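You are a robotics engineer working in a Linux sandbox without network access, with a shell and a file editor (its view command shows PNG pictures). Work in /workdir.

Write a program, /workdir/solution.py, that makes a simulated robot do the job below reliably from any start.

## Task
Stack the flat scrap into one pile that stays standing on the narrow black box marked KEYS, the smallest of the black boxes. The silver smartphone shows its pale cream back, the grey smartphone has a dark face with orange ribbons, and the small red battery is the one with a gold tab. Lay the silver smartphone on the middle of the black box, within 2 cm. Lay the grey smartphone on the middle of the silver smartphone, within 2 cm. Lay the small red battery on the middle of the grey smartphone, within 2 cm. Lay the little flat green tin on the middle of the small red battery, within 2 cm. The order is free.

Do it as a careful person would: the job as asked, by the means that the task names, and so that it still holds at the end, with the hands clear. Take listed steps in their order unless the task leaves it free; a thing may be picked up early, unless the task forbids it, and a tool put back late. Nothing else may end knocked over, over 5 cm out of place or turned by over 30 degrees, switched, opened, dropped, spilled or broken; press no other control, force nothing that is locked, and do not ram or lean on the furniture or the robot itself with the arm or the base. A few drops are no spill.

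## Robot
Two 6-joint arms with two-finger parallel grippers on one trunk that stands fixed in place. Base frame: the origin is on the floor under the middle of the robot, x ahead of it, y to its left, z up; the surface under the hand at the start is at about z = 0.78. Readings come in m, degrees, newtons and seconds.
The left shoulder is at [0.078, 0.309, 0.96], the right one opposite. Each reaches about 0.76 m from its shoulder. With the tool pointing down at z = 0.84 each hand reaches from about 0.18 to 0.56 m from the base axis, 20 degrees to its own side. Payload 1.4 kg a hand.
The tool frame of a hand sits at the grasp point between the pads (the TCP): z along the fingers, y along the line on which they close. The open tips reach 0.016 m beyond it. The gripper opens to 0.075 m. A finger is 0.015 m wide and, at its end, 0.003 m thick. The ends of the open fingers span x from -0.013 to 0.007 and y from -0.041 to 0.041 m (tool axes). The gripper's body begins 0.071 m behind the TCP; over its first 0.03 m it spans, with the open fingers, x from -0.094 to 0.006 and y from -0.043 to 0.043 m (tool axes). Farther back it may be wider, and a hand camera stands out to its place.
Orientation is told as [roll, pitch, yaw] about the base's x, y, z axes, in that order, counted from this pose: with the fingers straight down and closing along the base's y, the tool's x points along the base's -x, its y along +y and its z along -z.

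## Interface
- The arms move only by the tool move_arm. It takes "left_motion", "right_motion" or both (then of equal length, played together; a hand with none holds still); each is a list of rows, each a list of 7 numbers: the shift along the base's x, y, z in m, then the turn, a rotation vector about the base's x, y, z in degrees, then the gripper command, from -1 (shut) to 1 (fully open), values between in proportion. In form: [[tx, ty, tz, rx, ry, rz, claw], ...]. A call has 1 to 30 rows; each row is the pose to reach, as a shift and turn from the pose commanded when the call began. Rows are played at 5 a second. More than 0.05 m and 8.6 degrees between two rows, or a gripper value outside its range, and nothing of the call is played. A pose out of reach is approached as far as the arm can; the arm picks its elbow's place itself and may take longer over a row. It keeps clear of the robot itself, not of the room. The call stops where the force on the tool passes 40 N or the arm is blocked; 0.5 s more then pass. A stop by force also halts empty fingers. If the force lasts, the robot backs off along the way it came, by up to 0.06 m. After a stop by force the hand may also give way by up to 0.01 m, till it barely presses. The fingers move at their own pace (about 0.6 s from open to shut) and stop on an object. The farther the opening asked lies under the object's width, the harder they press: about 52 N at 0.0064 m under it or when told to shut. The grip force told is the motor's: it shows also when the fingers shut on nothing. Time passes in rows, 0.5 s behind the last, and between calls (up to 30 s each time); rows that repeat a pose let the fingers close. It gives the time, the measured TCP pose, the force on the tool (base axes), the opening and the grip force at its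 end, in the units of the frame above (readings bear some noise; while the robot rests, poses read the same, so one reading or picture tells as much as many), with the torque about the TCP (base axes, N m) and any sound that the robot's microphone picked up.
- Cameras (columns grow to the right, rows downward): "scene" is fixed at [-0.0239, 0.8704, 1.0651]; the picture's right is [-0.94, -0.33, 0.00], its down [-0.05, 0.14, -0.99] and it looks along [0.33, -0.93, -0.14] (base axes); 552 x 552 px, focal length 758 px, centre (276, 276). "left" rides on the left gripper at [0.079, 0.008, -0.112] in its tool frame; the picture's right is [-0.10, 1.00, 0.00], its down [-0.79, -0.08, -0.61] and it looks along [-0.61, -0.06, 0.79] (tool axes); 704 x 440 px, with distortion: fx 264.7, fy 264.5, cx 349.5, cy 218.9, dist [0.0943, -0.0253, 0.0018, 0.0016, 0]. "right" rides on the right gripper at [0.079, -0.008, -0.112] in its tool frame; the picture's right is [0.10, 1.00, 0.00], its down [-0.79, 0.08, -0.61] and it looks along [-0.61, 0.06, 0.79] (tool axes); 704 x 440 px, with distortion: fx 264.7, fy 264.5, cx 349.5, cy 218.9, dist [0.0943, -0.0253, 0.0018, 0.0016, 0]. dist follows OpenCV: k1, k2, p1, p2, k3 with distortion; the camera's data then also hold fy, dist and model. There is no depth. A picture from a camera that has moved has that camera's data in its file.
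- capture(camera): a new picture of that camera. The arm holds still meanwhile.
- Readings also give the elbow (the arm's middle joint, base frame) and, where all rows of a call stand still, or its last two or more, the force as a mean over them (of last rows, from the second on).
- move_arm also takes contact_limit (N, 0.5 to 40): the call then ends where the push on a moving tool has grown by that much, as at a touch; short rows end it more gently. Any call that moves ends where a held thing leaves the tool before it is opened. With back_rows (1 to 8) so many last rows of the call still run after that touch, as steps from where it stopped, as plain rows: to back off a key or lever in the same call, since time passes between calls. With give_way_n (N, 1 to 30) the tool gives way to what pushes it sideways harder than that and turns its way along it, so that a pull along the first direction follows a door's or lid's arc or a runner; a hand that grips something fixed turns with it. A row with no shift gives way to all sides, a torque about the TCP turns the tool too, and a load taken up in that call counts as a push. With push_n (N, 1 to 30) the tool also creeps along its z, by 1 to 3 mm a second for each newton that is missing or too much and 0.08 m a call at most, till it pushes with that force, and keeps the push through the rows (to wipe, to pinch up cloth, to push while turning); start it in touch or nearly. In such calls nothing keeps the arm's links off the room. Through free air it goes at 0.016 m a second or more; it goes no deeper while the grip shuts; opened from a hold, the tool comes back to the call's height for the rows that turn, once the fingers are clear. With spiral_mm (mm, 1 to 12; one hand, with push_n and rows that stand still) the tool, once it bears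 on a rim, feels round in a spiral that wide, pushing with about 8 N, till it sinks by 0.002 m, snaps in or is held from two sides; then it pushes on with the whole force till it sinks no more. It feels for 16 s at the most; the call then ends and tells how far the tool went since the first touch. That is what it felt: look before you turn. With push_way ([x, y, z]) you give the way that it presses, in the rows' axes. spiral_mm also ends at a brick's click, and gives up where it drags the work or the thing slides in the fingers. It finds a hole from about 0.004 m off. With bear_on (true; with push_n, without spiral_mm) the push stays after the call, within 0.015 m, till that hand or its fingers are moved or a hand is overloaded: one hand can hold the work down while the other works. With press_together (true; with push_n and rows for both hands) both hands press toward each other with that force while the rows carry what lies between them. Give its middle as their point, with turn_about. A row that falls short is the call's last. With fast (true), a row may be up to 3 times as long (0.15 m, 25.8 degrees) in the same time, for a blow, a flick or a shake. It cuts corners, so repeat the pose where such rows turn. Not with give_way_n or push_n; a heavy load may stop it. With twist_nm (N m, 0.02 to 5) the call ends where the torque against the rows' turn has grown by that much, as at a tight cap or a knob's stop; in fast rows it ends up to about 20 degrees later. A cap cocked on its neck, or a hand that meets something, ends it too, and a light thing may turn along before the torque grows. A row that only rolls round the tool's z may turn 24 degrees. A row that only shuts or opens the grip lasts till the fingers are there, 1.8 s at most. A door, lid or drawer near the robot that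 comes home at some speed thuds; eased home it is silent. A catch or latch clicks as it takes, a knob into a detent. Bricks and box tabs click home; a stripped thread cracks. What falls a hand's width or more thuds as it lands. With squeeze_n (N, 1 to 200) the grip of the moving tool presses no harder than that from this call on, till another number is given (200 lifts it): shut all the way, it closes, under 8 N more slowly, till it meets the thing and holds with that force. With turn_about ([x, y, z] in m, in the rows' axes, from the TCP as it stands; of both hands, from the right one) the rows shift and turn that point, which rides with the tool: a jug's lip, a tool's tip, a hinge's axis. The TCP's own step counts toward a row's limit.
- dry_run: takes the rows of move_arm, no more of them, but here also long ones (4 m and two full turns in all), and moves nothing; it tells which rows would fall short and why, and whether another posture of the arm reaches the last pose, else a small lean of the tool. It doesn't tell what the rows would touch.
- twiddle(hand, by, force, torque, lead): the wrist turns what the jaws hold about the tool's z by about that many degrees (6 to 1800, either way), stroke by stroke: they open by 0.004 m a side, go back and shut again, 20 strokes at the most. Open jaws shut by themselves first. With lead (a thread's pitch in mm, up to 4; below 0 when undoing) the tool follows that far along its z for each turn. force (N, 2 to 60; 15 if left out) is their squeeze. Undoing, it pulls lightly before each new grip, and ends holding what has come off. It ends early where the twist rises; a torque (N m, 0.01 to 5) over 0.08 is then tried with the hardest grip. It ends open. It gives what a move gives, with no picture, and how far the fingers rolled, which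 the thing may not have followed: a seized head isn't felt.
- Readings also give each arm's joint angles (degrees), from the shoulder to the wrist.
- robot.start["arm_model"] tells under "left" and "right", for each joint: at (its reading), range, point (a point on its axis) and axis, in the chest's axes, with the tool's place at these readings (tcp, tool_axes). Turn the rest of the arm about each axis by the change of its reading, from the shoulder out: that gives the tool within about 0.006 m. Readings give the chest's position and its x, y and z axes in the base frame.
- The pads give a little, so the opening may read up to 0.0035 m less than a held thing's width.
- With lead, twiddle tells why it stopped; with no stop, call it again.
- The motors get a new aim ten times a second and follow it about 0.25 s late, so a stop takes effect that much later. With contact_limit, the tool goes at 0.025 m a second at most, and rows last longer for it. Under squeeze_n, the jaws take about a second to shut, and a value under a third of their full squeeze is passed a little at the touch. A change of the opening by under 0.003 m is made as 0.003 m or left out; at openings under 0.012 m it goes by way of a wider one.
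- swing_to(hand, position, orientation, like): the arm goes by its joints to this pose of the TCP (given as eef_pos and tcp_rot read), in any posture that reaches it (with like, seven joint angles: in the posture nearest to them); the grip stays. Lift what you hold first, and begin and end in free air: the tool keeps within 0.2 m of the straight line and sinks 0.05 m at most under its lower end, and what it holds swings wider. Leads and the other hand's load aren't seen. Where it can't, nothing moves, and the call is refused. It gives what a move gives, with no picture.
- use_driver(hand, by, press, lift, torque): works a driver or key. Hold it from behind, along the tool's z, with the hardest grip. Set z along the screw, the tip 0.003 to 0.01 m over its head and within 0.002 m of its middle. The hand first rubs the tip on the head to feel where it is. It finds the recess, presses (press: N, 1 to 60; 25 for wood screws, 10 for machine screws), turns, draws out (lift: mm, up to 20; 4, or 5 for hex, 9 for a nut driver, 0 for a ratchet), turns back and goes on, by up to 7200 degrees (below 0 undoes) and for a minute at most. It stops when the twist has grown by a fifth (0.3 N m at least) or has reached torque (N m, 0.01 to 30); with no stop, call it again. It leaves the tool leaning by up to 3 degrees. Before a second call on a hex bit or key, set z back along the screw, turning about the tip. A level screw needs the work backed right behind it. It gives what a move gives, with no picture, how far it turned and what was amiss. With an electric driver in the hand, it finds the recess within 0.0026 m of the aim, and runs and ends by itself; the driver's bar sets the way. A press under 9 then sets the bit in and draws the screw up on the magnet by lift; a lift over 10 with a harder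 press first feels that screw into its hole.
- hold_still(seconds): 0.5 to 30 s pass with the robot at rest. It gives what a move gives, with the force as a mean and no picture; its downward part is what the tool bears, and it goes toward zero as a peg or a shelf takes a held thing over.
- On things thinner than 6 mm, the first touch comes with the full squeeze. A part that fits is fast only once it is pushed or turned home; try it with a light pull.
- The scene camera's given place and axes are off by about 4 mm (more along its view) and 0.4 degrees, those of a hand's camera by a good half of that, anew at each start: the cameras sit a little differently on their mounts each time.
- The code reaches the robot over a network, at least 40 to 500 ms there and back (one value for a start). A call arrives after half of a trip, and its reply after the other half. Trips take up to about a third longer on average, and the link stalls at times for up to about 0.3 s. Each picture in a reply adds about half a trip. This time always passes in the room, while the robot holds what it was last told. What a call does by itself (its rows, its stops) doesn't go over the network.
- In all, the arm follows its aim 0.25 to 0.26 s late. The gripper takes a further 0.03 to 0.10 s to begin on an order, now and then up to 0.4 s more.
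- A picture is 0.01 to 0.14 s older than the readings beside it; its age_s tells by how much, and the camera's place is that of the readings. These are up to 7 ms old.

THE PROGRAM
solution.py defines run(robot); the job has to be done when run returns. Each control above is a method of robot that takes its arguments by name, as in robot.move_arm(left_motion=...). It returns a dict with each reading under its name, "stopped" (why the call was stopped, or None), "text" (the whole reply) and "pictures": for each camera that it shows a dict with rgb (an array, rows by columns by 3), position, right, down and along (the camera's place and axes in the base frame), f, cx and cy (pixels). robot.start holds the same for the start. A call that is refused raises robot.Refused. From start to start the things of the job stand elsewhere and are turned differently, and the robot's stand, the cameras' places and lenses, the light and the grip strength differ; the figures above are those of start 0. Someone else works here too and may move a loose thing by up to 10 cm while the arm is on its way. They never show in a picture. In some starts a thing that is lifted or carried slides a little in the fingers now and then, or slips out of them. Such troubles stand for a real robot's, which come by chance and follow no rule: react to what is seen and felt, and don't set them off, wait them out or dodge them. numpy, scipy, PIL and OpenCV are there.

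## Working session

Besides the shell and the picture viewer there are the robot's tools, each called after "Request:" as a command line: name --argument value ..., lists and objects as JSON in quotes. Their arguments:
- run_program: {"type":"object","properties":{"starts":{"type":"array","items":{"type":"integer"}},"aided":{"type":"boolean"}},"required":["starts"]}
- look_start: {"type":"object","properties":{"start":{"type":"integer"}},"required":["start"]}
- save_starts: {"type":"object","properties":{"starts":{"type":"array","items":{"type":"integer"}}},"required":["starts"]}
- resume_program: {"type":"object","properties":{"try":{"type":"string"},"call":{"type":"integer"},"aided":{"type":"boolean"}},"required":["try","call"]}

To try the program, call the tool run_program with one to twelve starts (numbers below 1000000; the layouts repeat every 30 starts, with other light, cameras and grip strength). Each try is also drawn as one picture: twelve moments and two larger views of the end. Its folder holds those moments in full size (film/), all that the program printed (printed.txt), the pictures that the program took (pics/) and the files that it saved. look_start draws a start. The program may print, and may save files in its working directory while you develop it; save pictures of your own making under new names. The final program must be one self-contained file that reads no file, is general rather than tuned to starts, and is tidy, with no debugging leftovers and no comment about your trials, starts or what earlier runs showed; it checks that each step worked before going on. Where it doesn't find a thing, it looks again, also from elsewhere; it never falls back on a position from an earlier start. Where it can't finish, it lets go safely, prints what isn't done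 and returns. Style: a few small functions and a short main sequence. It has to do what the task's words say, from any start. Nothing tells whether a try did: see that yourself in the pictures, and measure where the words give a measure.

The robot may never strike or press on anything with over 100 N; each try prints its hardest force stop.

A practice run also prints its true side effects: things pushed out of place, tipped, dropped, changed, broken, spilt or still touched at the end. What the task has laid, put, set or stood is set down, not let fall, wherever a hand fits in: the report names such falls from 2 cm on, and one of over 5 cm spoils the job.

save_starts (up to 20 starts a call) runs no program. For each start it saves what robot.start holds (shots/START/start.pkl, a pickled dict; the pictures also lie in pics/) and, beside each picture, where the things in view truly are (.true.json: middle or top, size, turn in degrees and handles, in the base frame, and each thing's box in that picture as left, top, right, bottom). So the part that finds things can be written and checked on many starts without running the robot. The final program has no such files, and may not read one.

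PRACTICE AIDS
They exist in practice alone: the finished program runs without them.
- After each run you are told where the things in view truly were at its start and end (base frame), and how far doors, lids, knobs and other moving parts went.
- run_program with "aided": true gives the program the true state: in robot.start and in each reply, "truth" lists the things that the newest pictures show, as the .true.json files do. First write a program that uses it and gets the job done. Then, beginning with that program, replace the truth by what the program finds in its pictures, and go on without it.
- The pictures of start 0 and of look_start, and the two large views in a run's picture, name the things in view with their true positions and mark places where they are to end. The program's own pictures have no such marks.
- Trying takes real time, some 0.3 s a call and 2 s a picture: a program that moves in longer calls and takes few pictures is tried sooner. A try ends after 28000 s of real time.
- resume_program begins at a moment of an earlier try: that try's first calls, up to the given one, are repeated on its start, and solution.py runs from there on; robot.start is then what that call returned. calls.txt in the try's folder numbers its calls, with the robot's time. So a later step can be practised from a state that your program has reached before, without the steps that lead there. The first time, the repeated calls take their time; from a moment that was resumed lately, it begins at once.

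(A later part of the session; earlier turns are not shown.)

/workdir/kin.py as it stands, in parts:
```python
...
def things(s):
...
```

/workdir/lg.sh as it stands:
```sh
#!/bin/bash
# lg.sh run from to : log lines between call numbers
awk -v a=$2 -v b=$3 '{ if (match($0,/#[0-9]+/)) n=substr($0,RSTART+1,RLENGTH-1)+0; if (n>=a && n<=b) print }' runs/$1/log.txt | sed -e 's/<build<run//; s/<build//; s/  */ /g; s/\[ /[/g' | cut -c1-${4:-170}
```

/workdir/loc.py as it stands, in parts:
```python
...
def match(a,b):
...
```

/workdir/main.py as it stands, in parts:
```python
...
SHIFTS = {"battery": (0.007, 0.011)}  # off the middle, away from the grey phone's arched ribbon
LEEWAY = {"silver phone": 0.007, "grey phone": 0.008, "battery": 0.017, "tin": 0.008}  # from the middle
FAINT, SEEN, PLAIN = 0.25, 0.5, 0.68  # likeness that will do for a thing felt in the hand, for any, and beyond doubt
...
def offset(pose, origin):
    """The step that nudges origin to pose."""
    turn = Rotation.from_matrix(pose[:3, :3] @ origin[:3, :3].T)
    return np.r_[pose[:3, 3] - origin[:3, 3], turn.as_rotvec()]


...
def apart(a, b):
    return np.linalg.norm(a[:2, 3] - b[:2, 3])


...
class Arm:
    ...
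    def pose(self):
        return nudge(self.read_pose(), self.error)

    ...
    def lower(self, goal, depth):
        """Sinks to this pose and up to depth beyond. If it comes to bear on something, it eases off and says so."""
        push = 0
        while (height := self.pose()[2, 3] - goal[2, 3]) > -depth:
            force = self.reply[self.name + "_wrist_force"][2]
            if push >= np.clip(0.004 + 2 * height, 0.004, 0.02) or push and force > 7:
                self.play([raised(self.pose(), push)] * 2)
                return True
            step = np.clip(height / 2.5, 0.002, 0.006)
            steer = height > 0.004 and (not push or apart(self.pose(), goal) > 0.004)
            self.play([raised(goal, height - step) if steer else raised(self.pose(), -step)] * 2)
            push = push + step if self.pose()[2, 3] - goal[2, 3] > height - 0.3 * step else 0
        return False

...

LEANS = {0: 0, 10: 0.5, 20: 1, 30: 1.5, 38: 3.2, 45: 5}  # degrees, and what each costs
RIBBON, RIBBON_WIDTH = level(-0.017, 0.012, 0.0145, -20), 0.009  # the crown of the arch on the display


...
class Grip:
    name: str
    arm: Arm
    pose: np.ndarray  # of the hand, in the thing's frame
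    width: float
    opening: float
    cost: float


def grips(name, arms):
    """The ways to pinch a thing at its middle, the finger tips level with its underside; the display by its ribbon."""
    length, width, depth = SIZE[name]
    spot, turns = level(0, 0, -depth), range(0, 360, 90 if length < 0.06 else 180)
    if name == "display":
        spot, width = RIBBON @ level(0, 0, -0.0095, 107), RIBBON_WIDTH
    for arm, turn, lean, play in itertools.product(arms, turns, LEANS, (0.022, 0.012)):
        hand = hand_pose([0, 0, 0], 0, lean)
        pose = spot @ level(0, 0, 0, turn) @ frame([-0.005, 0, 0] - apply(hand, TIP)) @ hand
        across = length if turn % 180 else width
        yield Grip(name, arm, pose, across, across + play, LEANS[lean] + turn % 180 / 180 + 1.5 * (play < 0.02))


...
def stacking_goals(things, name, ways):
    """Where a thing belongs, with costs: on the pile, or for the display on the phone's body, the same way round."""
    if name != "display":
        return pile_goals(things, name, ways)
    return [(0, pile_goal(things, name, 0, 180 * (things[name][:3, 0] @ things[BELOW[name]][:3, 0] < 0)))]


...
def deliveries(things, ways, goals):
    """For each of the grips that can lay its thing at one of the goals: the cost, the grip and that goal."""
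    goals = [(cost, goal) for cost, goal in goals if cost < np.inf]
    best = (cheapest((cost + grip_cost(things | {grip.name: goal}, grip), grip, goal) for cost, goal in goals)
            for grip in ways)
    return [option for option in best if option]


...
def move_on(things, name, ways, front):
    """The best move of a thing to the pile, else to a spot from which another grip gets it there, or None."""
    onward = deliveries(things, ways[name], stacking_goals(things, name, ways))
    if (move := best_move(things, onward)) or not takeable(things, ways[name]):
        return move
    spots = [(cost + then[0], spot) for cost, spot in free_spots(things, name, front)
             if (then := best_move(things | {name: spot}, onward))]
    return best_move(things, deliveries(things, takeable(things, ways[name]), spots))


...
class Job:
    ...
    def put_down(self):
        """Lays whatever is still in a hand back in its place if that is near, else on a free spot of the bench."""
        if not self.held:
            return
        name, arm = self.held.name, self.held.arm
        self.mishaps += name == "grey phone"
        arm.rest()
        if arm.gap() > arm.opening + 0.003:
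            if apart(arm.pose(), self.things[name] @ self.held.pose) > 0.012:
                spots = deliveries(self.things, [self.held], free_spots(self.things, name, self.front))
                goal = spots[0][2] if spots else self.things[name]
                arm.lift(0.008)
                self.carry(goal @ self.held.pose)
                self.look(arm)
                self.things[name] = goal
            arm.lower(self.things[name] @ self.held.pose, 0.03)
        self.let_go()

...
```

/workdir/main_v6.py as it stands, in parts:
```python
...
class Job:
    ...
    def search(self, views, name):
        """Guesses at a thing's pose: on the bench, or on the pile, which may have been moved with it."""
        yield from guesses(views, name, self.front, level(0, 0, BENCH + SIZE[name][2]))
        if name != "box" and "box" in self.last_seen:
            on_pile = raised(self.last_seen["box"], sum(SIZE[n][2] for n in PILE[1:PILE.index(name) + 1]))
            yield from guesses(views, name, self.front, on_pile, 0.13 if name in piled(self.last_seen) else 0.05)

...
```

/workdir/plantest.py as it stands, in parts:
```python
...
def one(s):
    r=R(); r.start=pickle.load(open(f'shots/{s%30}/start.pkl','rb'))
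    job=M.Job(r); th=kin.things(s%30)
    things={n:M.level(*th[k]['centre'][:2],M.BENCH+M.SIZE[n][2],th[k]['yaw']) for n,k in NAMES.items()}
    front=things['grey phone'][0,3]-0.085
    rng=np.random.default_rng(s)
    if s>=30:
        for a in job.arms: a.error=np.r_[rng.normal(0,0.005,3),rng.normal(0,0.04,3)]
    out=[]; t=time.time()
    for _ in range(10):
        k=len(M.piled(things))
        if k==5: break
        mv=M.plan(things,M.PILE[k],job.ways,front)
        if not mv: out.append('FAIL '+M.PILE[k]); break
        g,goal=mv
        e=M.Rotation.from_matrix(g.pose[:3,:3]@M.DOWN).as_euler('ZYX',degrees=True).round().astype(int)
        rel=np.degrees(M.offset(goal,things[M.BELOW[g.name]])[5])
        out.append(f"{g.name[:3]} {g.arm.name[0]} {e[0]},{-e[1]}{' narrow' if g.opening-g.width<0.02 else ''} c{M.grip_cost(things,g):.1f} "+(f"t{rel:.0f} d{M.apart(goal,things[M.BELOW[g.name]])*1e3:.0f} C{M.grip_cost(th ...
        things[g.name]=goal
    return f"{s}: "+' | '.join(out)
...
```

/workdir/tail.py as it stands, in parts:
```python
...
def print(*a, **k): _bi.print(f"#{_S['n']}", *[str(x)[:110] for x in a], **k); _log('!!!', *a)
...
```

View /workdir/s346.png

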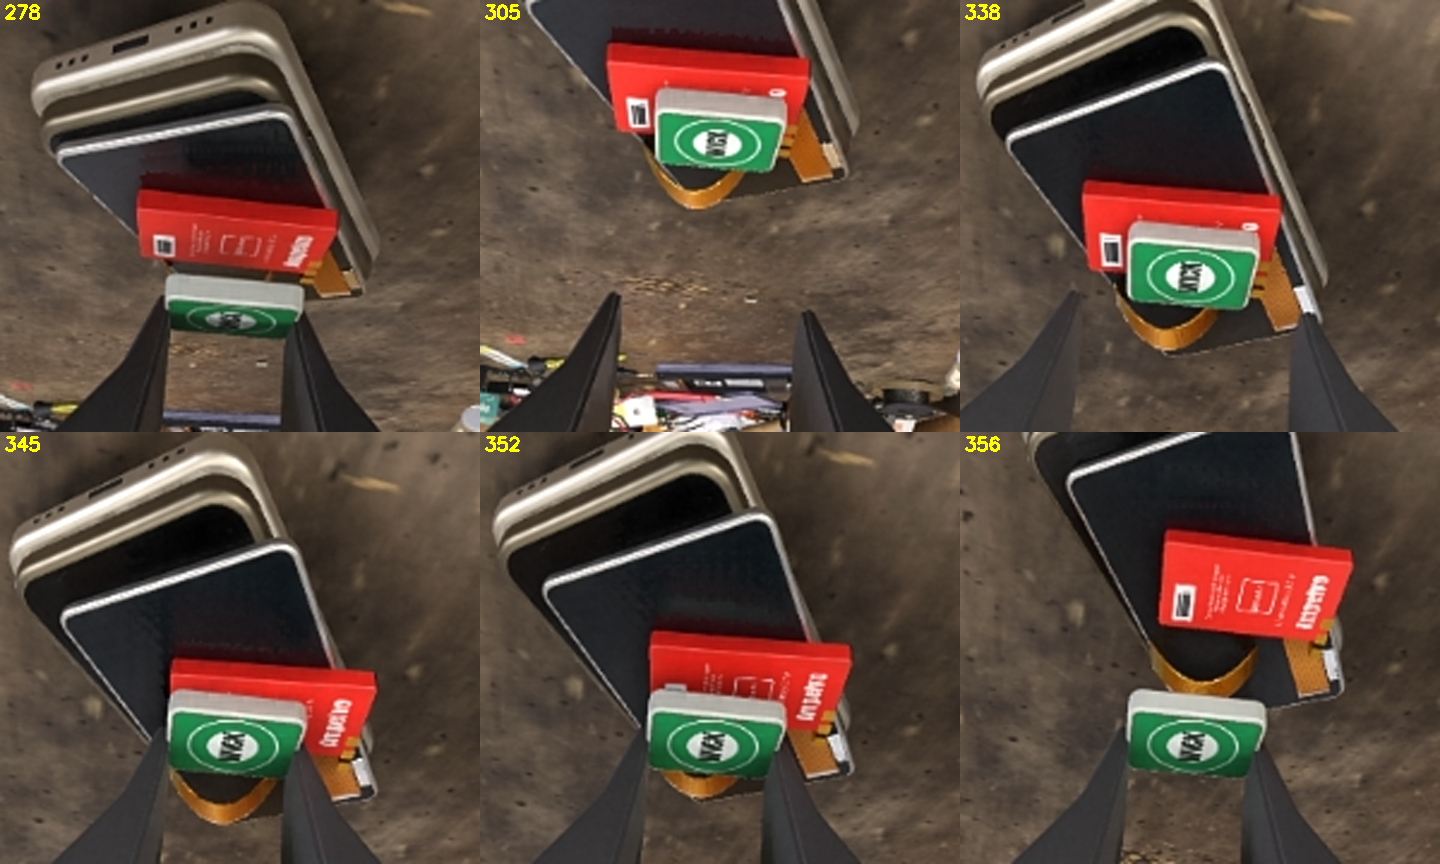

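```bash
cd /workdir && export OMP_NUM_THREADS=1 && cat > drift2.py <<'E'
import re,glob,numpy as np,sys,collections
vec=lambda s:np.array([float(x) for x in s.split()])
out=[]
for d in sorted(glob.glob('runs/*/log.txt')):
    if int(d[5:8])<int(sys.argv[1]): continue
    seq=None;name=None
    for l in open(d):
        if m:=re.match(r'PLAN (.*?) (left|right) \[(.*?)\]',l): name=m[1]; lean=-round(vec(m[3])[1])
        m=re.search(r'#(\d+) .* (\w+)<(\w+)\S* n\d+ ask\[(.*?)\] got\[(.*?)\].* z(\S+) ',l)
        if m and m[2]=='lower' and m[3]=='place':
            a,g=vec(m[4]),vec(m[5])
            if seq is None: seq=dict(d=d[5:-8],n=m[1],name=name,lean=lean,e=a[:2].copy(),E=[])
            if abs(a[:2]).max()>0: seq['e']=a[:2].copy()
            seq['e']-=g[:2]; seq['E'].append(np.hypot(*seq['e']))
        elif m and seq: out.append(seq); seq=None
B=collections.defaultdict(list)
for s in out: B[s['lean']].append(s)
for k in sorted(B):
    f=np.array([s['E'][-1] for s in B[k]]); print(k,len(f),np.percentile(f,[50,90,100]).round(1))
    if k>=38: print('   ',[(s['d'][4:],s['name'][:3],round(s['E'][-1])) for s in B[k]])
E
python drift2.py 16; grep -o "[a-z]* [lr] -\?[0-9]*,\(38\|45\)" pt11.txt | sort | uniq -c; head -30 pt11.txt | grep ",38\|,45" | cut -c1-220
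```

```text
0 133 [0.9 2.3 4.9]
10 87 [0.9 2.2 3.8]
20 54 [1.  2.1 3.2]
30 25 [2.3 4.7 8.8]
38 4 [6.9 8.8 9.1]
    [('start67', 'tin', 5), ('start157', 'tin', 6), ('start166', 'tin', 9), ('start346', 'tin', 8)]
```

```bash
cd /workdir && export OMP_NUM_THREADS=1 OPENBLAS_NUM_THREADS=1 && python - <<'E'
s=open('main.py').read()
def rep(a,b):
    global s
    assert s.count(a)==1,a
    s=s.replace(a,b)
rep('"battery": 0.017, "tin": 0.008}','"battery": 0.017, "tin": 0.014}')
rep('''            steer = height > 0.004 and (not push or apart(self.pose(), goal) > 0.004)
''','''            astray = apart(self.pose(), goal) > 0.004 and push < 1.5 * step
            steer = height > 0.004 and (astray or not push)
''')
rep('''    width: float
    opening: float
    cost: float
''','''    lean: float
    width: float
    opening: float
    cost: float
''')
rep('''        yield Grip(name, arm, pose, across, across + play, LEANS[lean] + turn % 180 / 180 + 1.5 * (play < 0.02))
''','''        yield Grip(name, arm, pose, lean, across, across + play, LEANS[lean] + turn % 180 / 180 + 1.5 * (play < 0.02))
''')
rep('''    onward = deliveries(things, ways[name], stacking_goals(things, name, ways))
''','''    onward = deliveries(things, ways[name], stacking_goals(things, name, ways))
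    onward = [option for option in onward if option[1].lean <= STEADY_LEAN] or onward
''')
rep('''# degrees, and what each costs
''','''# degrees, and what each costs
STEADY_LEAN = 30  # a hand that leans farther creeps forward as it sets a thing down
''')
rep('''            if apart(arm.pose(), self.things[name] @ self.held.pose) > 0.012:
''','''            if np.linalg.norm(offset(arm.pose(), self.things[name] @ self.held.pose)[:3]) > 0.016:
''')
open('main.py','w').write(s)
E
awk 'length>120' main.py; python plantest.py 0 150 > pt14.txt; head -90 pt14.txt | diff pt11.txt - | cut -c1-250; grep -c FAIL pt14.txt; grep ",38\|,45" pt14.txt | cut -c1-250
```

```text
0
103: sil l 0,38 c7.2 SPOT[0.42 0.18] | sil l 0,10 c0.5 t180 d0 C0.5 | gre r 180,0 c0.0 t180 d0 C0.4 | bat l 90,10 c3.9 t60 d7 C1.0 | tin r 90,30 c4.9 t0 d0 C2.0
```

```bash
cd /workdir && export OMP_NUM_THREADS=1 OPENBLAS_NUM_THREADS=1 && sed 's/    front=things/    things={n:M.level(0.014,0,0)@p for n,p in things.items()}\n    front=things/' plantest.py > plantest_far.py && python plantest_far.py 0 120 > ptfar.txt; grep -c FAIL ptfar.txt; grep ",38\|,45\|FAIL" ptfar.txt | cut -c1-230; cp main.py main_v14.py; cat main.py tail.py > solution.py
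```

```text
2
13: sil l 0,45 c8.9 SPOT[0.42 0.18] | sil l 0,10 c0.5 t180 d0 C0.5 | gre r 180,10 c0.5 t180 d0 C0.7 | bat l 90,10 c3.9 t60 d7 C1.0 | tin l 0,30 c3.7 t105 d0 C1.5
73: FAIL silver phone
103: FAIL silver phone
```

Request:
run_program --starts '[346,376,406,367,373,385]'

```text
start 346: the program ran to its end; ended at 528 s after 365 calls; force stops 0; side effects: none; picture: runs/035_start346/film.png
truly, at the start (base frame, m): old smartphone middle [0.425, 0.202, 0.784], turned -90.0 degrees; spares box middle [0.38, 0.014, 0.79], turned 39.0 degrees; old smartphone middle [0.37, -0.12, 0.783], turned -90.0 degrees; small scrap battery middle [0.46, 0.049, 0.782], turned -90.0 degrees; solder wick tin middle [0.539, 0.02, 0.783], turned -17.0 degrees; phone display middle [0.37, -0.118, 0.795], turned -93.0 degrees; charging socket middle [0.605, 0.095, 0.781], turned -80.0 degrees; USB cable plug middle [0.668, 0.278, 0.898], turned -92.0 degrees; USB cable plug middle [0.689, 0.28, 0.863], turned -100.0 degrees; USB cable middle [0.67, 0.282, 1.118]; iron cord middle [0.602, -0.252, 0.786]; flux syringe middle [0.678, 0.292, 0.789], turned -155.0 degrees; USB cable middle [0.689, 0.288, 1.101]; USB cable plug middle [0.71, 0.268, 0.859], turned -90.0 degrees; masking tape roll middle [0.668, 0.399, 0.928], turned 0.0 degrees; card reader middle [0.651, 0.368, 0.784], turned -178.0 degrees
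truly, at the end (base frame, m): old smartphone middle [0.383, 0.013, 0.804], turned 40.0 degrees; spares box middle [0.38, 0.014, 0.79], turned 40.0 degrees; old smartphone middle [0.383, 0.011, 0.811], turned -141.0 degrees; small scrap battery middle [0.377, 0.009, 0.82], turned -80.0 degrees; solder wick tin middle [0.38, 0.008, 0.826], turned 31.0 degrees; soldering iron middle [0.615, -0.524, 0.811], turned 0.0 degrees; iron rest middle [0.615, -0.515, 0.8], turned -90.0 degrees; iron cord middle [0.602, -0.252, 0.786]; card reader middle [0.651, 0.368, 0.784], turned -178.0 degrees
truly, parts that move: station heat knob turns from -120 (shut) to 120 (open) degrees: -120 at the start, -120 to -120 on the way, -120 at the end; station power switch turns from -10 (shut) to 10 (open) degrees: -10 at the start, -10 to -10 on the way, -10 at the end
#31 Setback: the silver phone has moved.
#365 The pile stands.

start 376: the program ran to its end; ended at 705 s after 423 calls; force stops 0; side effects: none; picture: runs/035_start376/film.png
truly, at the start (base frame, m): old smartphone middle [0.425, 0.202, 0.784], turned -90.0 degrees; spares box middle [0.38, 0.014, 0.79], turned 39.0 degrees; old smartphone middle [0.37, -0.12, 0.783], turned -90.0 degrees; small scrap battery middle [0.46, 0.049, 0.782], turned -90.0 degrees; solder wick tin middle [0.539, 0.02, 0.783], turned -17.0 degrees; phone display middle [0.37, -0.118, 0.795], turned -93.0 degrees; iron cord middle [0.602, -0.252, 0.786]; masking tape roll middle [0.668, 0.399, 0.928], turned 0.0 degrees; SIM adapter middle [0.682, -0.227, 0.781], turned 4.0 degrees; station heat knob middle [0.699, -0.236, 0.807], turned to -120.0 degrees (shut -120.0, open 120.0)
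truly, at the end (base frame, m): old smartphone middle [0.379, 0.015, 0.804], turned 39.0 degrees; spares box middle [0.38, 0.013, 0.79], turned 39.0 degrees; old smartphone middle [0.38, 0.015, 0.811], turned -141.0 degrees; small scrap battery middle [0.376, 0.012, 0.82], turned -80.0 degrees; solder wick tin middle [0.375, 0.012, 0.826], turned 98.0 degrees; soldering iron middle [0.615, -0.524, 0.811], turned 0.0 degrees; iron rest middle [0.615, -0.515, 0.8], turned -90.0 degrees; masking tape roll middle [0.668, 0.399, 0.928], turned 0.0 degrees; iron cord middle [0.602, -0.252, 0.786]; earphone bud middle [0.646, 0.272, 1.078], turned -91.0 degrees; card reader middle [0.651, 0.368, 0.784], turned -178.0 degrees; USB cable plug middle [0.668, 0.278, 0.898], turned -92.0 degrees
truly, parts that move: station heat knob turns from -120 (shut) to 120 (open) degrees: -120 at the start, -120 to -120 on the way, -120 at the end; station power switch turns from -10 (shut) to 10 (open) degrees: -10 at the start, -10 to -10 on the way, -10 at the end
#212 via bench: tin
#232 Setback: the fingers missed the tin.
#274 via bench: tin
#423 The pile stands.

start 406: the program ran to its end; ended at 556 s after 312 calls; force stops 0; side effects: none; picture: runs/035_start406/film.png
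truly, at the start (base frame, m): old smartphone middle [0.425, 0.202, 0.784], turned -90.0 degrees; spares box middle [0.38, 0.014, 0.79], turned 39.0 degrees; old smartphone middle [0.37, -0.12, 0.783], turned -90.0 degrees; small scrap battery middle [0.46, 0.049, 0.782], turned -90.0 degrees; solder wick tin middle [0.539, 0.02, 0.783], turned -17.0 degrees; phone display middle [0.37, -0.118, 0.795], turned -93.0 degrees; earphone bud middle [0.646, 0.272, 1.078], turned -91.0 degrees; USB cable plug middle [0.668, 0.278, 0.898], turned -92.0 degrees; iron cord middle [0.602, -0.252, 0.786]; USB cable plug middle [0.689, 0.28, 0.863], turned -100.0 degrees; USB cable middle [0.67, 0.282, 1.118]; flux syringe middle [0.678, 0.292, 0.789], turned -155.0 degrees; earphone end middle [0.657, 0.276, 1.161], turned 74.0 degrees; masking tape roll middle [0.668, 0.399, 0.928], turned 0.0 degrees; USB cable middle [0.689, 0.288, 1.101]; USB cable plug middle [0.71, 0.268, 0.859], turned -90.0 degrees
truly, at the end (base frame, m): old smartphone middle [0.382, 0.013, 0.804], turned 40.0 degrees; spares box middle [0.379, 0.013, 0.79], turned 39.0 degrees; old smartphone middle [0.383, 0.012, 0.811], turned -141.0 degrees; small scrap battery middle [0.377, 0.01, 0.82], turned -80.0 degrees; solder wick tin middle [0.377, 0.011, 0.826], turned 22.0 degrees; soldering iron middle [0.615, -0.524, 0.811], turned 0.0 degrees; iron rest middle [0.615, -0.515, 0.8], turned -90.0 degrees; iron cord middle [0.602, -0.252, 0.786]
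truly, parts that move: station heat knob turns from -120 (shut) to 120 (open) degrees: -120 at the start, -120 to -120 on the way, -120 at the end; station power switch turns from -10 (shut) to 10 (open) degrees: -10 at the start, -10 to -10 on the way, -10 at the end
#312 The pile stands.

start 367: the program ran to its end; ended at 608 s after 361 calls; force stops 0; side effects: none; picture: runs/035_start367/film.png
truly, at the start (base frame, m): old smartphone middle [0.439, 0.188, 0.784], turned -90.0 degrees; spares box middle [0.409, -0.063, 0.79], turned 76.0 degrees; old smartphone middle [0.42, -0.17, 0.783], turned -90.0 degrees; small scrap battery middle [0.448, 0.052, 0.782], turned -90.0 degrees; solder wick tin middle [0.56, -0.053, 0.783], turned -11.0 degrees; phone display middle [0.42, -0.168, 0.795], turned -93.0 degrees; iron cord middle [0.652, -0.302, 0.786]
truly, at the end (base frame, m): old smartphone middle [0.409, -0.064, 0.804], turned 62.0 degrees; spares box middle [0.409, -0.063, 0.79], turned 76.0 degrees; old smartphone middle [0.407, -0.064, 0.811], turned -104.0 degrees; small scrap battery middle [0.407, -0.072, 0.82], turned 151.0 degrees; solder wick tin middle [0.407, -0.074, 0.826], turned 62.0 degrees; phone display middle [0.41, -0.061, 0.823], turned -106.0 degrees; iron cord middle [0.652, -0.302, 0.786]; soldering iron middle [0.665, -0.574, 0.811], turned 0.0 degrees
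truly, parts that move: station heat knob turns from -120 (shut) to 120 (open) degrees: -120 at the start, -120 to -120 on the way, -120 at the end; station power switch turns from -10 (shut) to 10 (open) degrees: -10 at the start, -10 to -10 on the way, -10 at the end
#170 Setback: the battery has moved.
#361 The pile stands.

start 373: the program ran to its end; ended at 501 s after 337 calls; force stops 0; side effects: none; picture: runs/035_start373/film.png
truly, at the start (base frame, m): old smartphone middle [0.572, 0.171, 0.784], turned -90.0 degrees; spares box middle [0.398, 0.012, 0.79], turned 170.0 degrees; old smartphone middle [0.42, -0.12, 0.783], turned -90.0 degrees; small scrap battery middle [0.433, 0.078, 0.782], turned -90.0 degrees; solder wick tin middle [0.552, 0.034, 0.783], turned -70.0 degrees; phone display middle [0.42, -0.118, 0.795], turned -93.0 degrees; iron cord middle [0.652, -0.252, 0.786]; charging socket middle [0.655, 0.095, 0.781], turned -80.0 degrees
truly, at the end (base frame, m): old smartphone middle [0.398, 0.01, 0.804], turned 169.0 degrees; spares box middle [0.397, 0.012, 0.79], turned 170.0 degrees; old smartphone middle [0.396, 0.009, 0.811], turned 169.0 degrees; small scrap battery middle [0.392, 0.01, 0.82], turned -131.0 degrees; solder wick tin middle [0.39, 0.011, 0.826], turned -26.0 degrees; soldering iron middle [0.665, -0.524, 0.811], turned 0.0 degrees; iron rest middle [0.665, -0.515, 0.8], turned -90.0 degrees; masking tape roll middle [0.718, 0.399, 0.928], turned 0.0 degrees
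truly, parts that move: station heat knob turns from -120 (shut) to 120 (open) degrees: -120 at the start, -120 to -120 on the way, -120 at the end; station power switch turns from -10 (shut) to 10 (open) degrees: -10 at the start, -10 to -10 on the way, -10 at the end
#337 The pile stands.

start 385: the program ran to its end; ended at 555 s after 362 calls; force stops 0; side effects: none; picture: runs/035_start385/film.png
truly, at the start (base frame, m): old smartphone middle [0.392, 0.151, 0.784], turned -90.0 degrees; spares box middle [0.412, -0.026, 0.79], turned 122.0 degrees; old smartphone middle [0.37, -0.12, 0.783], turned -90.0 degrees; small scrap battery middle [0.517, 0.193, 0.782], turned -90.0 degrees; solder wick tin middle [0.515, 0.016, 0.783], turned -21.0 degrees; phone display middle [0.37, -0.118, 0.795], turned -93.0 degrees; iron cord middle [0.602, -0.252, 0.786]; charging socket middle [0.605, 0.095, 0.781], turned -80.0 degrees; USB cable plug middle [0.668, 0.278, 0.898], turned -92.0 degrees; USB cable middle [0.67, 0.282, 1.118]; USB cable middle [0.689, 0.288, 1.101]; USB cable plug middle [0.689, 0.28, 0.863], turned -100.0 degrees
truly, at the end (base frame, m): old smartphone middle [0.411, -0.023, 0.804], turned -58.0 degrees; spares box middle [0.413, -0.026, 0.79], turned 122.0 degrees; old smartphone middle [0.41, -0.023, 0.811], turned 121.0 degrees; small scrap battery middle [0.407, -0.017, 0.82], turned -178.0 degrees; solder wick tin middle [0.407, -0.018, 0.826], turned 2.0 degrees; soldering iron middle [0.615, -0.524, 0.811], turned 0.0 degrees; iron rest middle [0.615, -0.515, 0.8], turned -90.0 degrees; iron cord middle [0.602, -0.252, 0.786]; card reader middle [0.651, 0.368, 0.784], turned -178.0 degrees
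truly, parts that move: station power switch turns from -10 (shut) to 10 (open) degrees: -10 at the start, -10 to -10 on the way, -10 at the end; station heat knob turns from -120 (shut) to 120 (open) degrees: -120 at the start, -120 to -120 on the way, -120 at the end
#32 Setback: the silver phone has moved.
#362 The pile stands.
```

```bash
cd /workdir && cp main.py solution.py; ./lg.sh 035_start376 212 233 160 | cut -c1-150; grep -H "PLAN" runs/0[23]*/log.txt | grep -E "\-(30|38|45)\. " | sed 's/runs\///; s/.log.txt:PLAN//; s/open [0-9.]* //; s/ to .*//; s/  */ /g' | awk '{print}' | grep -E "strain \[ ?(0\.[6-9]|1\.)" | cut -c1-100
```

```text
LOOK #212 specks 1953 change[1.3 0.7 -0.1 0. -0. 0.2] err[6.7 -8.2 -2.2 -1.8 -2.1 -0.1] tipz 79.8
 guess battery s=0.74 at[384.9 10. 822.5 -80.1 0. 0. ]
PLAN tin left [180. -30. 0.] open 0.043 strain [0.2 -1.8 -6. -5.4] [-1.9 -2.7 -3.8 -5.7] to [333.5 -60. 786. 135. 0. 0. ] cpu 2.0
!!! via bench: tin
 #213 t350.9 l move<travel<pick n12 ask[161.2 13.5 -4.4] got[161. 11.4 7.7] rot[-0.2 -1.4 0.5] z87.2 F[-5.6, 2.1, -0.6] o0.0436 g0.1
LOOK #215 specks 1124 change[0.3 2.3 5.4 0.8 -0.5 -0.4] err[7.1 -5.9 3.1 -1. -2.5 -0.5] tipz 92.7
 guess tin s=0.89 at[548.9 20. 786. 163.7 0. 0. ]
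 #216 t355.9 l move<settle<pick n9 ask[-0.4 -0.4 -57.6] got[2.5 -1.3 -52.4] rot[-0.1 -1.1 -0.1] z40.2 F[-1.2, -0.2, 1.8] o0.0436 g0.1
 #217 t357.1 l move<settle<pick n2 ask[-2.9 0.9 -5.2] got[-4.3 2.4 -11.7] rot[0.2 0.9 -0.2] z28.5 F[-5.9, 2.9, -0.8] o0.0436 g0.1
 #218 t358.2 l move<settle<pick n2 ask[1.4 -1.5 6.5] got[-0.4 -0.6 0.4] rot[0.1 0.8 -0.1] z28.9 F[-2.6, 0.8, -0.9] o0.0436 g0.0
 #219 t359.4 l move<settle<pick n2 ask[1.8 -0.9 6.1] got[2.2 -1. 1.8] rot[-0. 0.2 -0. ] z30.7 F[1.5, -1.1, -1.5] o0.0436 g0.1
LOOK #220 specks 971 change[0.8 2.3 -1.3 -0.1 0.1 0. ] err[7.9 -3.6 1.8 -1.1 -2.4 -0.4] tipz 29.4
 guess tin s=0.88 at[548.9 20. 786. 163.9 0. 0. ]
 #221 t362.0 l move<settle<pick n3 ask[-1.2 -2.2 -14.4] got[3.4 -3.6 -0.2] rot[-0.5 -0.9 -0. ] z29.2 F[3.0, -0.5, 0.9] o0.0436 g0.2
 #222 t363.4 l move<settle<pick n3 ask[-4.6 1.4 -14.2] got[-4.6 0.8 -11.6] rot[0.1 -0.4 -0. ] z17.6 F[-2.3, 1.5, 0.8] o0.0436 g0.0
 #223 t364.6 l move<settle<pick n2 ask[0. 0.6 -2.6] got[0.2 0.2 -3.7] rot[0.1 -0.3 -0.1] z13.9 F[0.6, 0.4, 2.6] o0.0436 g0.0
LOOK #224 specks 912 change[0.6 0.6 0.4 -0. -0.1 0.2] err[8.5 -3. 2.3 -1.1 -2.5 -0.3] tipz 14.3
 guess tin s=0.87 at[549. 20. 786. 163.9 0. 0. ]
 #225 t366.9 l lower<straddle<pick n2 ask[-0.7 -0.2 -5.7] got[-1.2 -0.4 -4.3] rot[-0.2 -0. -0.1] z10.0 F[0.1, -0.4, 1.4] o0.0436 g0.1
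 #226 t368.0 l lower<straddle<pick n2 ask[0.5 0.2 -4. ] got[-0.3 -0.1 -4.1] rot[-0.1 -0.1 0.2] z5.9 F[0.0, 0.3, 2.0] o0.0436 g0.0
 #227 t369.2 l lower<straddle<pick n2 ask[0.8 0.3 -2.4] got[-1.1 2. -6.4] rot[0.3 0.7 0.3] z-0.5 F[-6.4, 3.2, 0.9] o0.0436 g0.1
 #228 t370.4 l lower<straddle<pick n2 ask[0. 0. -2.] got[-0.1 -0.2 -0.4] rot[0. 0. 0.] z-0.9 F[-3.6, 2.2, 1.3] o0.0436 g0.0
 #229 t371.6 l lower<straddle<pick n2 ask[0. 0. -2.] got[0.1 0.2 0. ] rot[0. 0. 0.] z-0.9 F[-4.0, 1.9, 2.9] o0.0436 g0.2
 #230 t372.8 l lower<straddle<pick n2 ask[0. 0. 4.] got[-0.1 -0.2 0.1] rot[0. 0. 0.] z-0.8 F[-2.1, 2.0, 0.8] o0.0436 g0.0
 #231 t375.1 l set_opening<pick<transfer n6 ask[0. 0. 0.] got[0.1 -0.7 0.1] rot[0.1 -0.1 -0.1] z-0.7 F[-5.7, 3.2, 0.7] o0.0198 g52.6
LOOK #232 specks 809 change[-0.1 -0.4 -0.1 -0. 0. -0.1] err[8.4 -3.4 2.2 -1.1 -2.5 -0.3] tipz -0.8
 FIT pick<transfer tin s=0.00 own[-0.5 -0. 0. 0. 0. -0.7] at[549.6 19.9 786. 163.3 0. 0. ]
!!! Setback: the fingers missed the tin.
021_start67 tin right [ 90. -38. 0.] strain [ 0.8 -0.7 -6.7 -2.3] [-2.6 -3. -3.1 -5. ]
026_start157 tin right [ 90. -38. 0.] strain [ 0.8 -0.6 -6.7 -2.3] [-2.4 -2.6 -3.3 -4.1]
028_start67 tin right [ 0. -30. 0.] strain [ 0.7 -1.1 -6.5 -4.1] [-1.4 -1.9 -4.3 -4. ]
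029_start166 tin right [ 90. -38. 0.] strain [ 0.6 -1.4 -6.4 -3.4] [-2. -2.6 -3.7 -4.2]
029_start166 tin right [-90. -38. 0.] strain [ 0.7 -1.7 -6.6 -5.1] [-2. -2.7 -3.7 -4.3]
034_start337 tin right [ 0. -30. 0.] strain [ 0.6 -1.2 -6.4 -4.2] [-1.6 -1.9 -4.2 -4. ]
034_start346 tin right [ 90. -38. 0.] strain [ 0.7 -1.3 -6.5 -3.5] [-1.9 -2.6 -3.8 -4.2]
035_start367 tin right [ 0. -30. 0.] strain [ 0.6 -1.2 -6.4 -4.2] [-1.9 -2.1 -3.8 -4.1]
```

```bash
cd /workdir && wc -l main.py && diff main.py solution.py && echo same && sed -n 1,330p main.py
```

```text
992 main.py
same
"""Stacks two phones, a battery and a tin on the narrow black box.

The arms' readings are off by degrees, so every hand picture is located against the wood grain of
the bench, and the things are found in it by fitting small painted models of them.
Poses are 4 x 4 matrices in the base frame; a thing's pose is that of the middle of its top face.
"""
import contextlib
import functools
import itertools
from dataclasses import dataclass, replace
from operator import itemgetter

import cv2
import numpy as np
from scipy.interpolate import interp1d
from scipy.optimize import least_squares
from scipy.spatial.transform import Rotation

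BENCH = 0.78
PILE = ["box", "silver phone", "grey phone", "battery", "tin"]
IN_PARTS = ["box", "silver phone", "phone body", "display", "battery", "tin"]  # the grey phone's display lies loose
SIZE = {"box": (0.056, 0.024, 0.020), "silver phone": (0.094, 0.052, 0.008),
        "grey phone": (0.090, 0.050, 0.0095), "phone body": (0.090, 0.050, 0.007), "display": (0.085, 0.049, 0.0025),
        "battery": (0.044, 0.024, 0.005), "tin": (0.029, 0.021, 0.006)}
BELOW = dict(zip(PILE[1:], PILE)) | {"display": "phone body"}
SHIFTS = {"battery": (0.007, 0.011)}  # off the middle, away from the grey phone's arched ribbon
LEEWAY = {"silver phone": 0.007, "grey phone": 0.008, "battery": 0.017, "tin": 0.014}  # from the middle
FAINT, SEEN, PLAIN = 0.25, 0.5, 0.68  # likeness that will do for a thing felt in the hand, for any, and beyond doubt


class Setback(Exception):
    """A step did not go as planned."""


# ---------------------------------------------------------------- geometry

def frame(position, turn=np.eye(3)):
    pose = np.eye(4)
    pose[:3, :3], pose[:3, 3] = turn, position
    return pose


def level(x, y, z, yaw=0):
    return frame([x, y, z], Rotation.from_euler("z", yaw, degrees=True).as_matrix())


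def apply(pose, points):
    return points @ pose[:3, :3].T + pose[:3, 3]


def nudge(pose, step):
    """The pose shifted by step[:3] and turned by the rotation vector step[3:]."""
    return frame(pose[:3, 3] + step[:3], Rotation.from_rotvec(step[3:]).as_matrix() @ pose[:3, :3])


def offset(pose, origin):
    """The step that nudges origin to pose."""
    turn = Rotation.from_matrix(pose[:3, :3] @ origin[:3, :3].T)
    return np.r_[pose[:3, 3] - origin[:3, 3], turn.as_rotvec()]


def raised(pose, height):
    return level(0, 0, height) @ pose


def apart(a, b):
    return np.linalg.norm(a[:2, 3] - b[:2, 3])


def heading(pose):
    return np.degrees(np.arctan2(pose[1, 0], pose[0, 0]))


def differ(a, b):
    step = offset(a, b)
    return np.linalg.norm(step[:3]) > 0.008 or np.linalg.norm(step[3:]) > 0.15


def mesh(xs, ys, z):
    return np.dstack(np.meshgrid(xs, ys, [z], indexing="ij")).astype(np.float32)


inv, first_item = np.linalg.inv, itemgetter(0)


# ---------------------------------------------------------------- the hand's shape

DOWN = np.diag([-1.0, 1.0, -1.0])
WIDE, BITE = 0.075, 0.008  # the full opening, and how far under a thing's width the fingers press with full force
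TIP, CAMERA = np.array([0.007, 0, 0.016]), np.array([0.079, 0, -0.112])
BEAM_FRONT, BEAM_TOP = 0.205, 0.865  # where a hand's camera meets the beam that carries the arms
FINGER = [(0.016, -0.004, 0.003), (-0.004, -0.024, 0.005), (-0.022, -0.044, 0.009),
          (-0.042, -0.094, 0.022), (-0.071, -0.094, 0.024)]  # z, x of the back edge, thickness


def hand_pose(position, yaw=0, lean=0, roll=0):
    return frame(position, Rotation.from_euler("ZYX", [yaw, -lean, roll], degrees=True).as_matrix() @ DOWN)


def finger_points(opening, side):
    zs = np.linspace(FINGER[-1][0], FINGER[0][0], 23)
    z, back, thick = np.array(FINGER[::-1]).T
    return np.array([(x, side * (opening / 2 + y), h)
                     for h in zs for x in np.linspace(TIP[0], np.interp(h, z, back), 7)
                     for y in (0, np.interp(h, z, thick))])


@functools.cache
def hand_points(opening):
    camera = CAMERA + list(itertools.product((-0.014, 0.014), (-0.022, 0.022), (-0.014, 0.014)))
    return np.vstack([finger_points(opening, -1), finger_points(opening, 1), camera])


def tip_height(hand):
    return apply(hand, TIP)[2] - BENCH


def beam_room(hand):
    x, _, z = apply(hand, CAMERA)
    return max(x - BEAM_FRONT, z - BEAM_TOP)


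# ---------------------------------------------------------------- locating the pictures

SIFT = cv2.SIFT_create(2500, contrastThreshold=0.02, enable_precise_upscale=True)
MAP = mesh(np.arange(0.15, 0.75, 0.001), np.arange(-0.55, 0.5, 0.001), BENCH)


def masked_blur(image, mask, sigma):
    return cv2.GaussianBlur(image * mask, None, sigma) / np.maximum(cv2.GaussianBlur(mask, None, sigma), 1e-3)


class View:
    """A hand picture, the pose it was taken from, and the part of it that the hand leaves free."""

    def __init__(self, picture, arm):
        self.picture, self.mount = picture, arm.mount
        self.read, self.pose = arm.read_pose() @ inv(arm.mount), arm.pose() @ inv(arm.mount)
        self.free = np.zeros(picture["rgb"].shape[:2], np.uint8)
        self.free[:int(picture["cy"] + 0.25 * picture["fy"])] = 1
        for side in (-1, 1):
            finger = finger_points(arm.gap(), side)
            for part in (finger[finger[:, 2] > -0.025], finger[finger[:, 2] < -0.02]):
                self.hide(apply(self.hand(), part))
        self.find_grain()

    def hand(self):
        return self.pose @ self.mount

    def project(self, points):
        p = self.picture
        x, y, z = np.moveaxis(apply(inv(self.pose).astype(np.float32), points.astype(np.float32)), -1, 0)
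        x, y = x / np.maximum(z, 1e-3), y / np.maximum(z, 1e-3)
        k1, k2, p1, p2 = map(float, p["dist"][:4])
        r2 = np.minimum(x * x + y * y, 2.6)
        bend = 1 + r2 * (k1 + k2 * r2) + 2 * p1 * y + 2 * p2 * x
        return np.stack([(x * bend + p2 * r2) * p["f"] + p["cx"], (y * bend + p1 * r2) * p["fy"] + p["cy"]], -1)

    def hide(self, points):
        hull = cv2.convexHull(self.project(points).round().astype(np.int32))
        cv2.fillConvexPoly(self.free, hull, 0)
        cv2.polylines(self.free, [hull], True, 0, 9)

    def sample(self, points):
        """The colours seen at a grid of points, and which of the points are in free view."""
        pixels = self.project(points).astype(np.float32)
        return (cv2.remap(self.picture["rgb"], pixels, None, cv2.INTER_LINEAR),
                cv2.remap(self.free, pixels, None, cv2.INTER_NEAREST) > 0)

    def find_grain(self):
        rgb, seen = self.sample(MAP)
        grey = np.log(cv2.cvtColor(rgb, cv2.COLOR_RGB2GRAY).astype(np.float32) + 8)
        grain = (grey - masked_blur(grey, seen.astype(np.float32), 8)) * seen
        grain = np.clip(128 + 400 * grain, 0, 255).astype(np.uint8)
        spots = SIFT.detect(grain, cv2.erode(seen.astype(np.uint8), np.ones((7, 7), np.uint8)))
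        spots = list({spot.pt: spot for spot in spots}.values())
        for spot in spots:
            spot.angle = 0
        spots, self.marks = SIFT.compute(grain, spots)
        places = np.array([(spot.pt[1], spot.pt[0], 0) for spot in spots]).reshape(-1, 3) * 0.001 + MAP[0, 0]
        self.rays = apply(inv(self.pose), places)


def on_bench(camera, rays):
    ways = rays @ camera[:3, :3].T
    return camera[:2, 3] + ways[:, :2] * (BENCH - camera[2, 3]) / ways[:, 2:]


def shared_rays(a, b):
    """The rays of two views that meet the same specks of the bench, or None."""
    if min(len(a.rays), len(b.rays)) < 12:
        return None
    pairs = [p for p, q in cv2.BFMatcher().knnMatch(a.marks, b.marks, 2) if p.distance < 0.8 * q.distance]
    rays_a, rays_b = a.rays[[p.queryIdx for p in pairs]], b.rays[[p.trainIdx for p in pairs]]
    at_a, at_b = on_bench(a.pose, rays_a), on_bench(b.pose, rays_b)
    near = np.flatnonzero(np.linalg.norm(at_a - at_b, axis=1) < 0.09)
    if len(near) < 12:
        return None
    good = near[cv2.findHomography(at_a[near], at_b[near], cv2.RANSAC, 0.0015)[1].ravel() > 0]
    return (rays_a[good], rays_b[good]) if len(good) >= 12 else None


def align(views, fixed=()):
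    """Corrects the views' poses till all agree on the bench. Returns the specks that they share."""
    every = [*views, *fixed]
    links = [(i, j, rays) for i in range(len(views)) for j in range(i + 1, len(every))
             if (rays := shared_rays(every[i], every[j]))]
    if not links:
        return np.zeros((0, 2))
    doubt = np.tile([0.004] * 3 + [0.07] * 3, len(views))

    def misfit(steps):
        poses = [nudge(v.read, s) for v, s in zip(views, steps.reshape(-1, 6))] + [v.pose for v in fixed]
        gaps = [(on_bench(poses[i], a) - on_bench(poses[j], b)) / (poses[i][2, 3] + poses[j][2, 3] - 2 * BENCH)
                for i, j, (a, b) in links]
        return np.r_[steps / doubt, np.vstack(gaps).ravel() / 0.0015]

    first = np.concatenate([offset(v.pose, v.read) for v in views])
    steps = first + least_squares(lambda more: misfit(first + more), 0 * first, loss="soft_l1", x_scale=doubt,
                                  max_nfev=30).x
    for view, step in zip(views, steps.reshape(-1, 6)):
        view.pose = nudge(view.read, step)
    return np.vstack([on_bench(every[i].pose, a) for i, _, (a, _) in links])


# ---------------------------------------------------------------- the things' looks (millimetres)

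def outline(length, width, radius, at=(0, 0, 0)):
    angles = np.radians([quarter * 90 + a for quarter in range(4) for a in (0, 30, 60, 90)])
    corners = np.repeat([(1, 1), (-1, 1), (-1, -1), (1, -1)], 4, axis=0) * [length / 2 - radius, width / 2 - radius]
    return np.c_[corners + radius * np.c_[np.cos(angles), np.sin(angles)], np.zeros(16)] + at


def slab(top, depth, colour, side_colour):
    foot = top - [0, 0, depth]
    return [(side_colour, np.array([foot[i - 1], foot[i], top[i], top[i - 1]])) for i in range(16)] + [(colour, top)]


def side_labels(colour, x0, x1, y, z0, z1):
    label = np.array([[x0, -y, z0], [x1, -y, z0], [x1, -y, z1], [x0, -y, z1]], float)
    return [(colour, label), (colour, label * [-1, -1, 1])]


def ribbon(colour, line, width):
    half = np.array([width / 2, 0, 0])
    strips = [np.array([a - half, a + half, b + half, b - half]) for a, b in zip(line, line[1:])]
    return [(colour, face) for strip in strips for face in (strip, strip[::-1])]


def moved(pose, faces):
    return [(colour, apply(pose, face)) for colour, face in faces]


WOOD, ORANGE = (95, 80, 65), (190, 115, 30)
ARCH = np.linspace([-19, -2.5, 0], [-11, 24.5, 0], 9) + np.outer(np.sin(np.linspace(0, np.pi, 9)), [0, 0, 14.5])
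DISPLAY = moved(level(-2.5, 0, 0, -3), slab(outline(85, 49, 3), 2, (165, 165, 165), (200, 200, 200))
                + [((35, 39, 46), outline(82.5, 46.5, 2)), (ORANGE, outline(39, 9.6, 0, (-20.5, -16, 0)))]
                + ribbon(ORANGE, ARCH, 10))
BODY = slab(outline(90, 50, 6), 7, (150, 141, 123), (65, 58, 49)) + [((35, 35, 35), outline(85.6, 45.6, 5))]
FACES = {
    "box": slab(outline(56, 24, 0), 20, (62, 64, 70), (26, 27, 30))
    + [((140, 140, 140), outline(18, 5, 0, (-5, 6.5, 0))), ((90, 91, 95), outline(36, 9, 0, (-3, -2.5, 0)))]
    + side_labels((65, 65, 65), -22, 6, 12, -14, -6) + side_labels((110, 110, 115), 12, 24, 12, -16, -4),
    "silver phone": slab(outline(94, 52, 7), 8, (215, 200, 178), (130, 115, 95))
    + [((45, 45, 48), outline(14, 14, 3, (35, 13.5, 0)))],
    "grey phone": moved(level(0, 0, -2.5), BODY) + DISPLAY,
    "phone body": BODY,
    "display": DISPLAY,
    "battery": slab(outline(44, 24, 0.5), 5, (230, 60, 52), (185, 35, 30))
    + [((215, 190, 190), outline(5.6, 11.5, 0, (16, 4.3, 0))), ((240, 190, 185), outline(4, 16, 0, (-15.7, 0, 0)))],
    "tin": slab(outline(29.5, 21.5, 2.5), 6, (190, 200, 195), (160, 160, 155))
    + [((50, 155, 95), outline(27.5, 19.5, 1.5)), ((190, 205, 200), outline(10, 10, 5))],
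}


def paint(faces, eye, half):
    """A model as it shows from the eye on the plane of its top, and the area that it covers there."""
    rgb = np.full((6 * half[0] + 3, 6 * half[1] + 3, 3), WOOD, np.uint8)
    area = np.zeros(rgb.shape[:2], np.uint8)
    for colour, face in faces:
        flat = eye[:2] + (face[:, :2] - eye[:2]) * eye[2] / (eye[2] - face[:, 2:])
        if cv2.contourArea(flat.astype(np.float32), True) > 0:
            corners = [((flat + half)[:, ::-1] * 3 + 1).round().astype(np.int32)]
            cv2.fillPoly(rgb, corners, colour)
            cv2.fillPoly(area, corners, 1)
    area = cv2.dilate(area[1::3, 1::3], cv2.getStructuringElement(cv2.MORPH_ELLIPSE, (11, 11)))
    return cv2.resize(rgb, area.shape[::-1], interpolation=cv2.INTER_AREA), area > 0


def contrast(rgb, seen, fine, coarse):
    """Local differences of brightness and hue, which outlast a change of light."""
    mix = np.float32([[1 / 3, 1 / 3, 1 / 3], [1.5, -1.5, 0], [1, 1, -2]])
    tones = cv2.transform(cv2.log(rgb.astype(np.float32) + 20), mix)
    mask = np.dstack([seen] * 3).astype(np.float32)
    return np.tanh((masked_blur(tones, mask, fine) - masked_blur(tones, mask, coarse)) / 0.25) * mask


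def unit(values):
    return values.ravel() / (np.linalg.norm(values) + 1e-6)


# ---------------------------------------------------------------- finding the things

LYING, LOOSE = (0, 1, 5), range(6)  # the ways in which a fit may move a model


def fit_once(views, name, pose, ways, blur):
    half = (np.array(SIZE[name][:2]) * 500 + SIZE[name][2] * 1000 + 10).astype(int)
    grid = mesh(np.arange(-half[0], half[0] + 1), np.arange(-half[1], half[1] + 1), 0) / 1000
    steps = np.diag([0.0004] * 3 + [0.015] * 3)[list(ways)]
    parts, wanted = [], []
    for view in views:
        rgb, area = paint(FACES[name], apply(inv(pose), view.pose[:3, 3]) * 1000, half)
        seen = view.sample(apply(pose, grid))[1]
        if (seen & area).sum() > 0.5 * area.sum():
            parts.append((view, seen, seen & area))
            wanted.append(unit(contrast(rgb, seen, *blur)[seen & area]))
    if not parts:
        return 0, pose
    wanted = np.concatenate(wanted)

    def shown(step):
        points = apply(pose @ nudge(np.eye(4), step), grid)
        return np.concatenate([unit(contrast(v.sample(points)[0], seen, *blur)[used]) for v, seen, used in parts])

    for _ in range(5):
        now = shown(np.zeros(6))
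        likeness = now @ wanted / len(parts)
        slopes = np.array([shown(step) - shown(-step) for step in steps]).T / 2
        change = np.clip(np.linalg.lstsq(slopes, wanted / max(likeness, 0.5) - now, rcond=None)[0], -5, 5)
```

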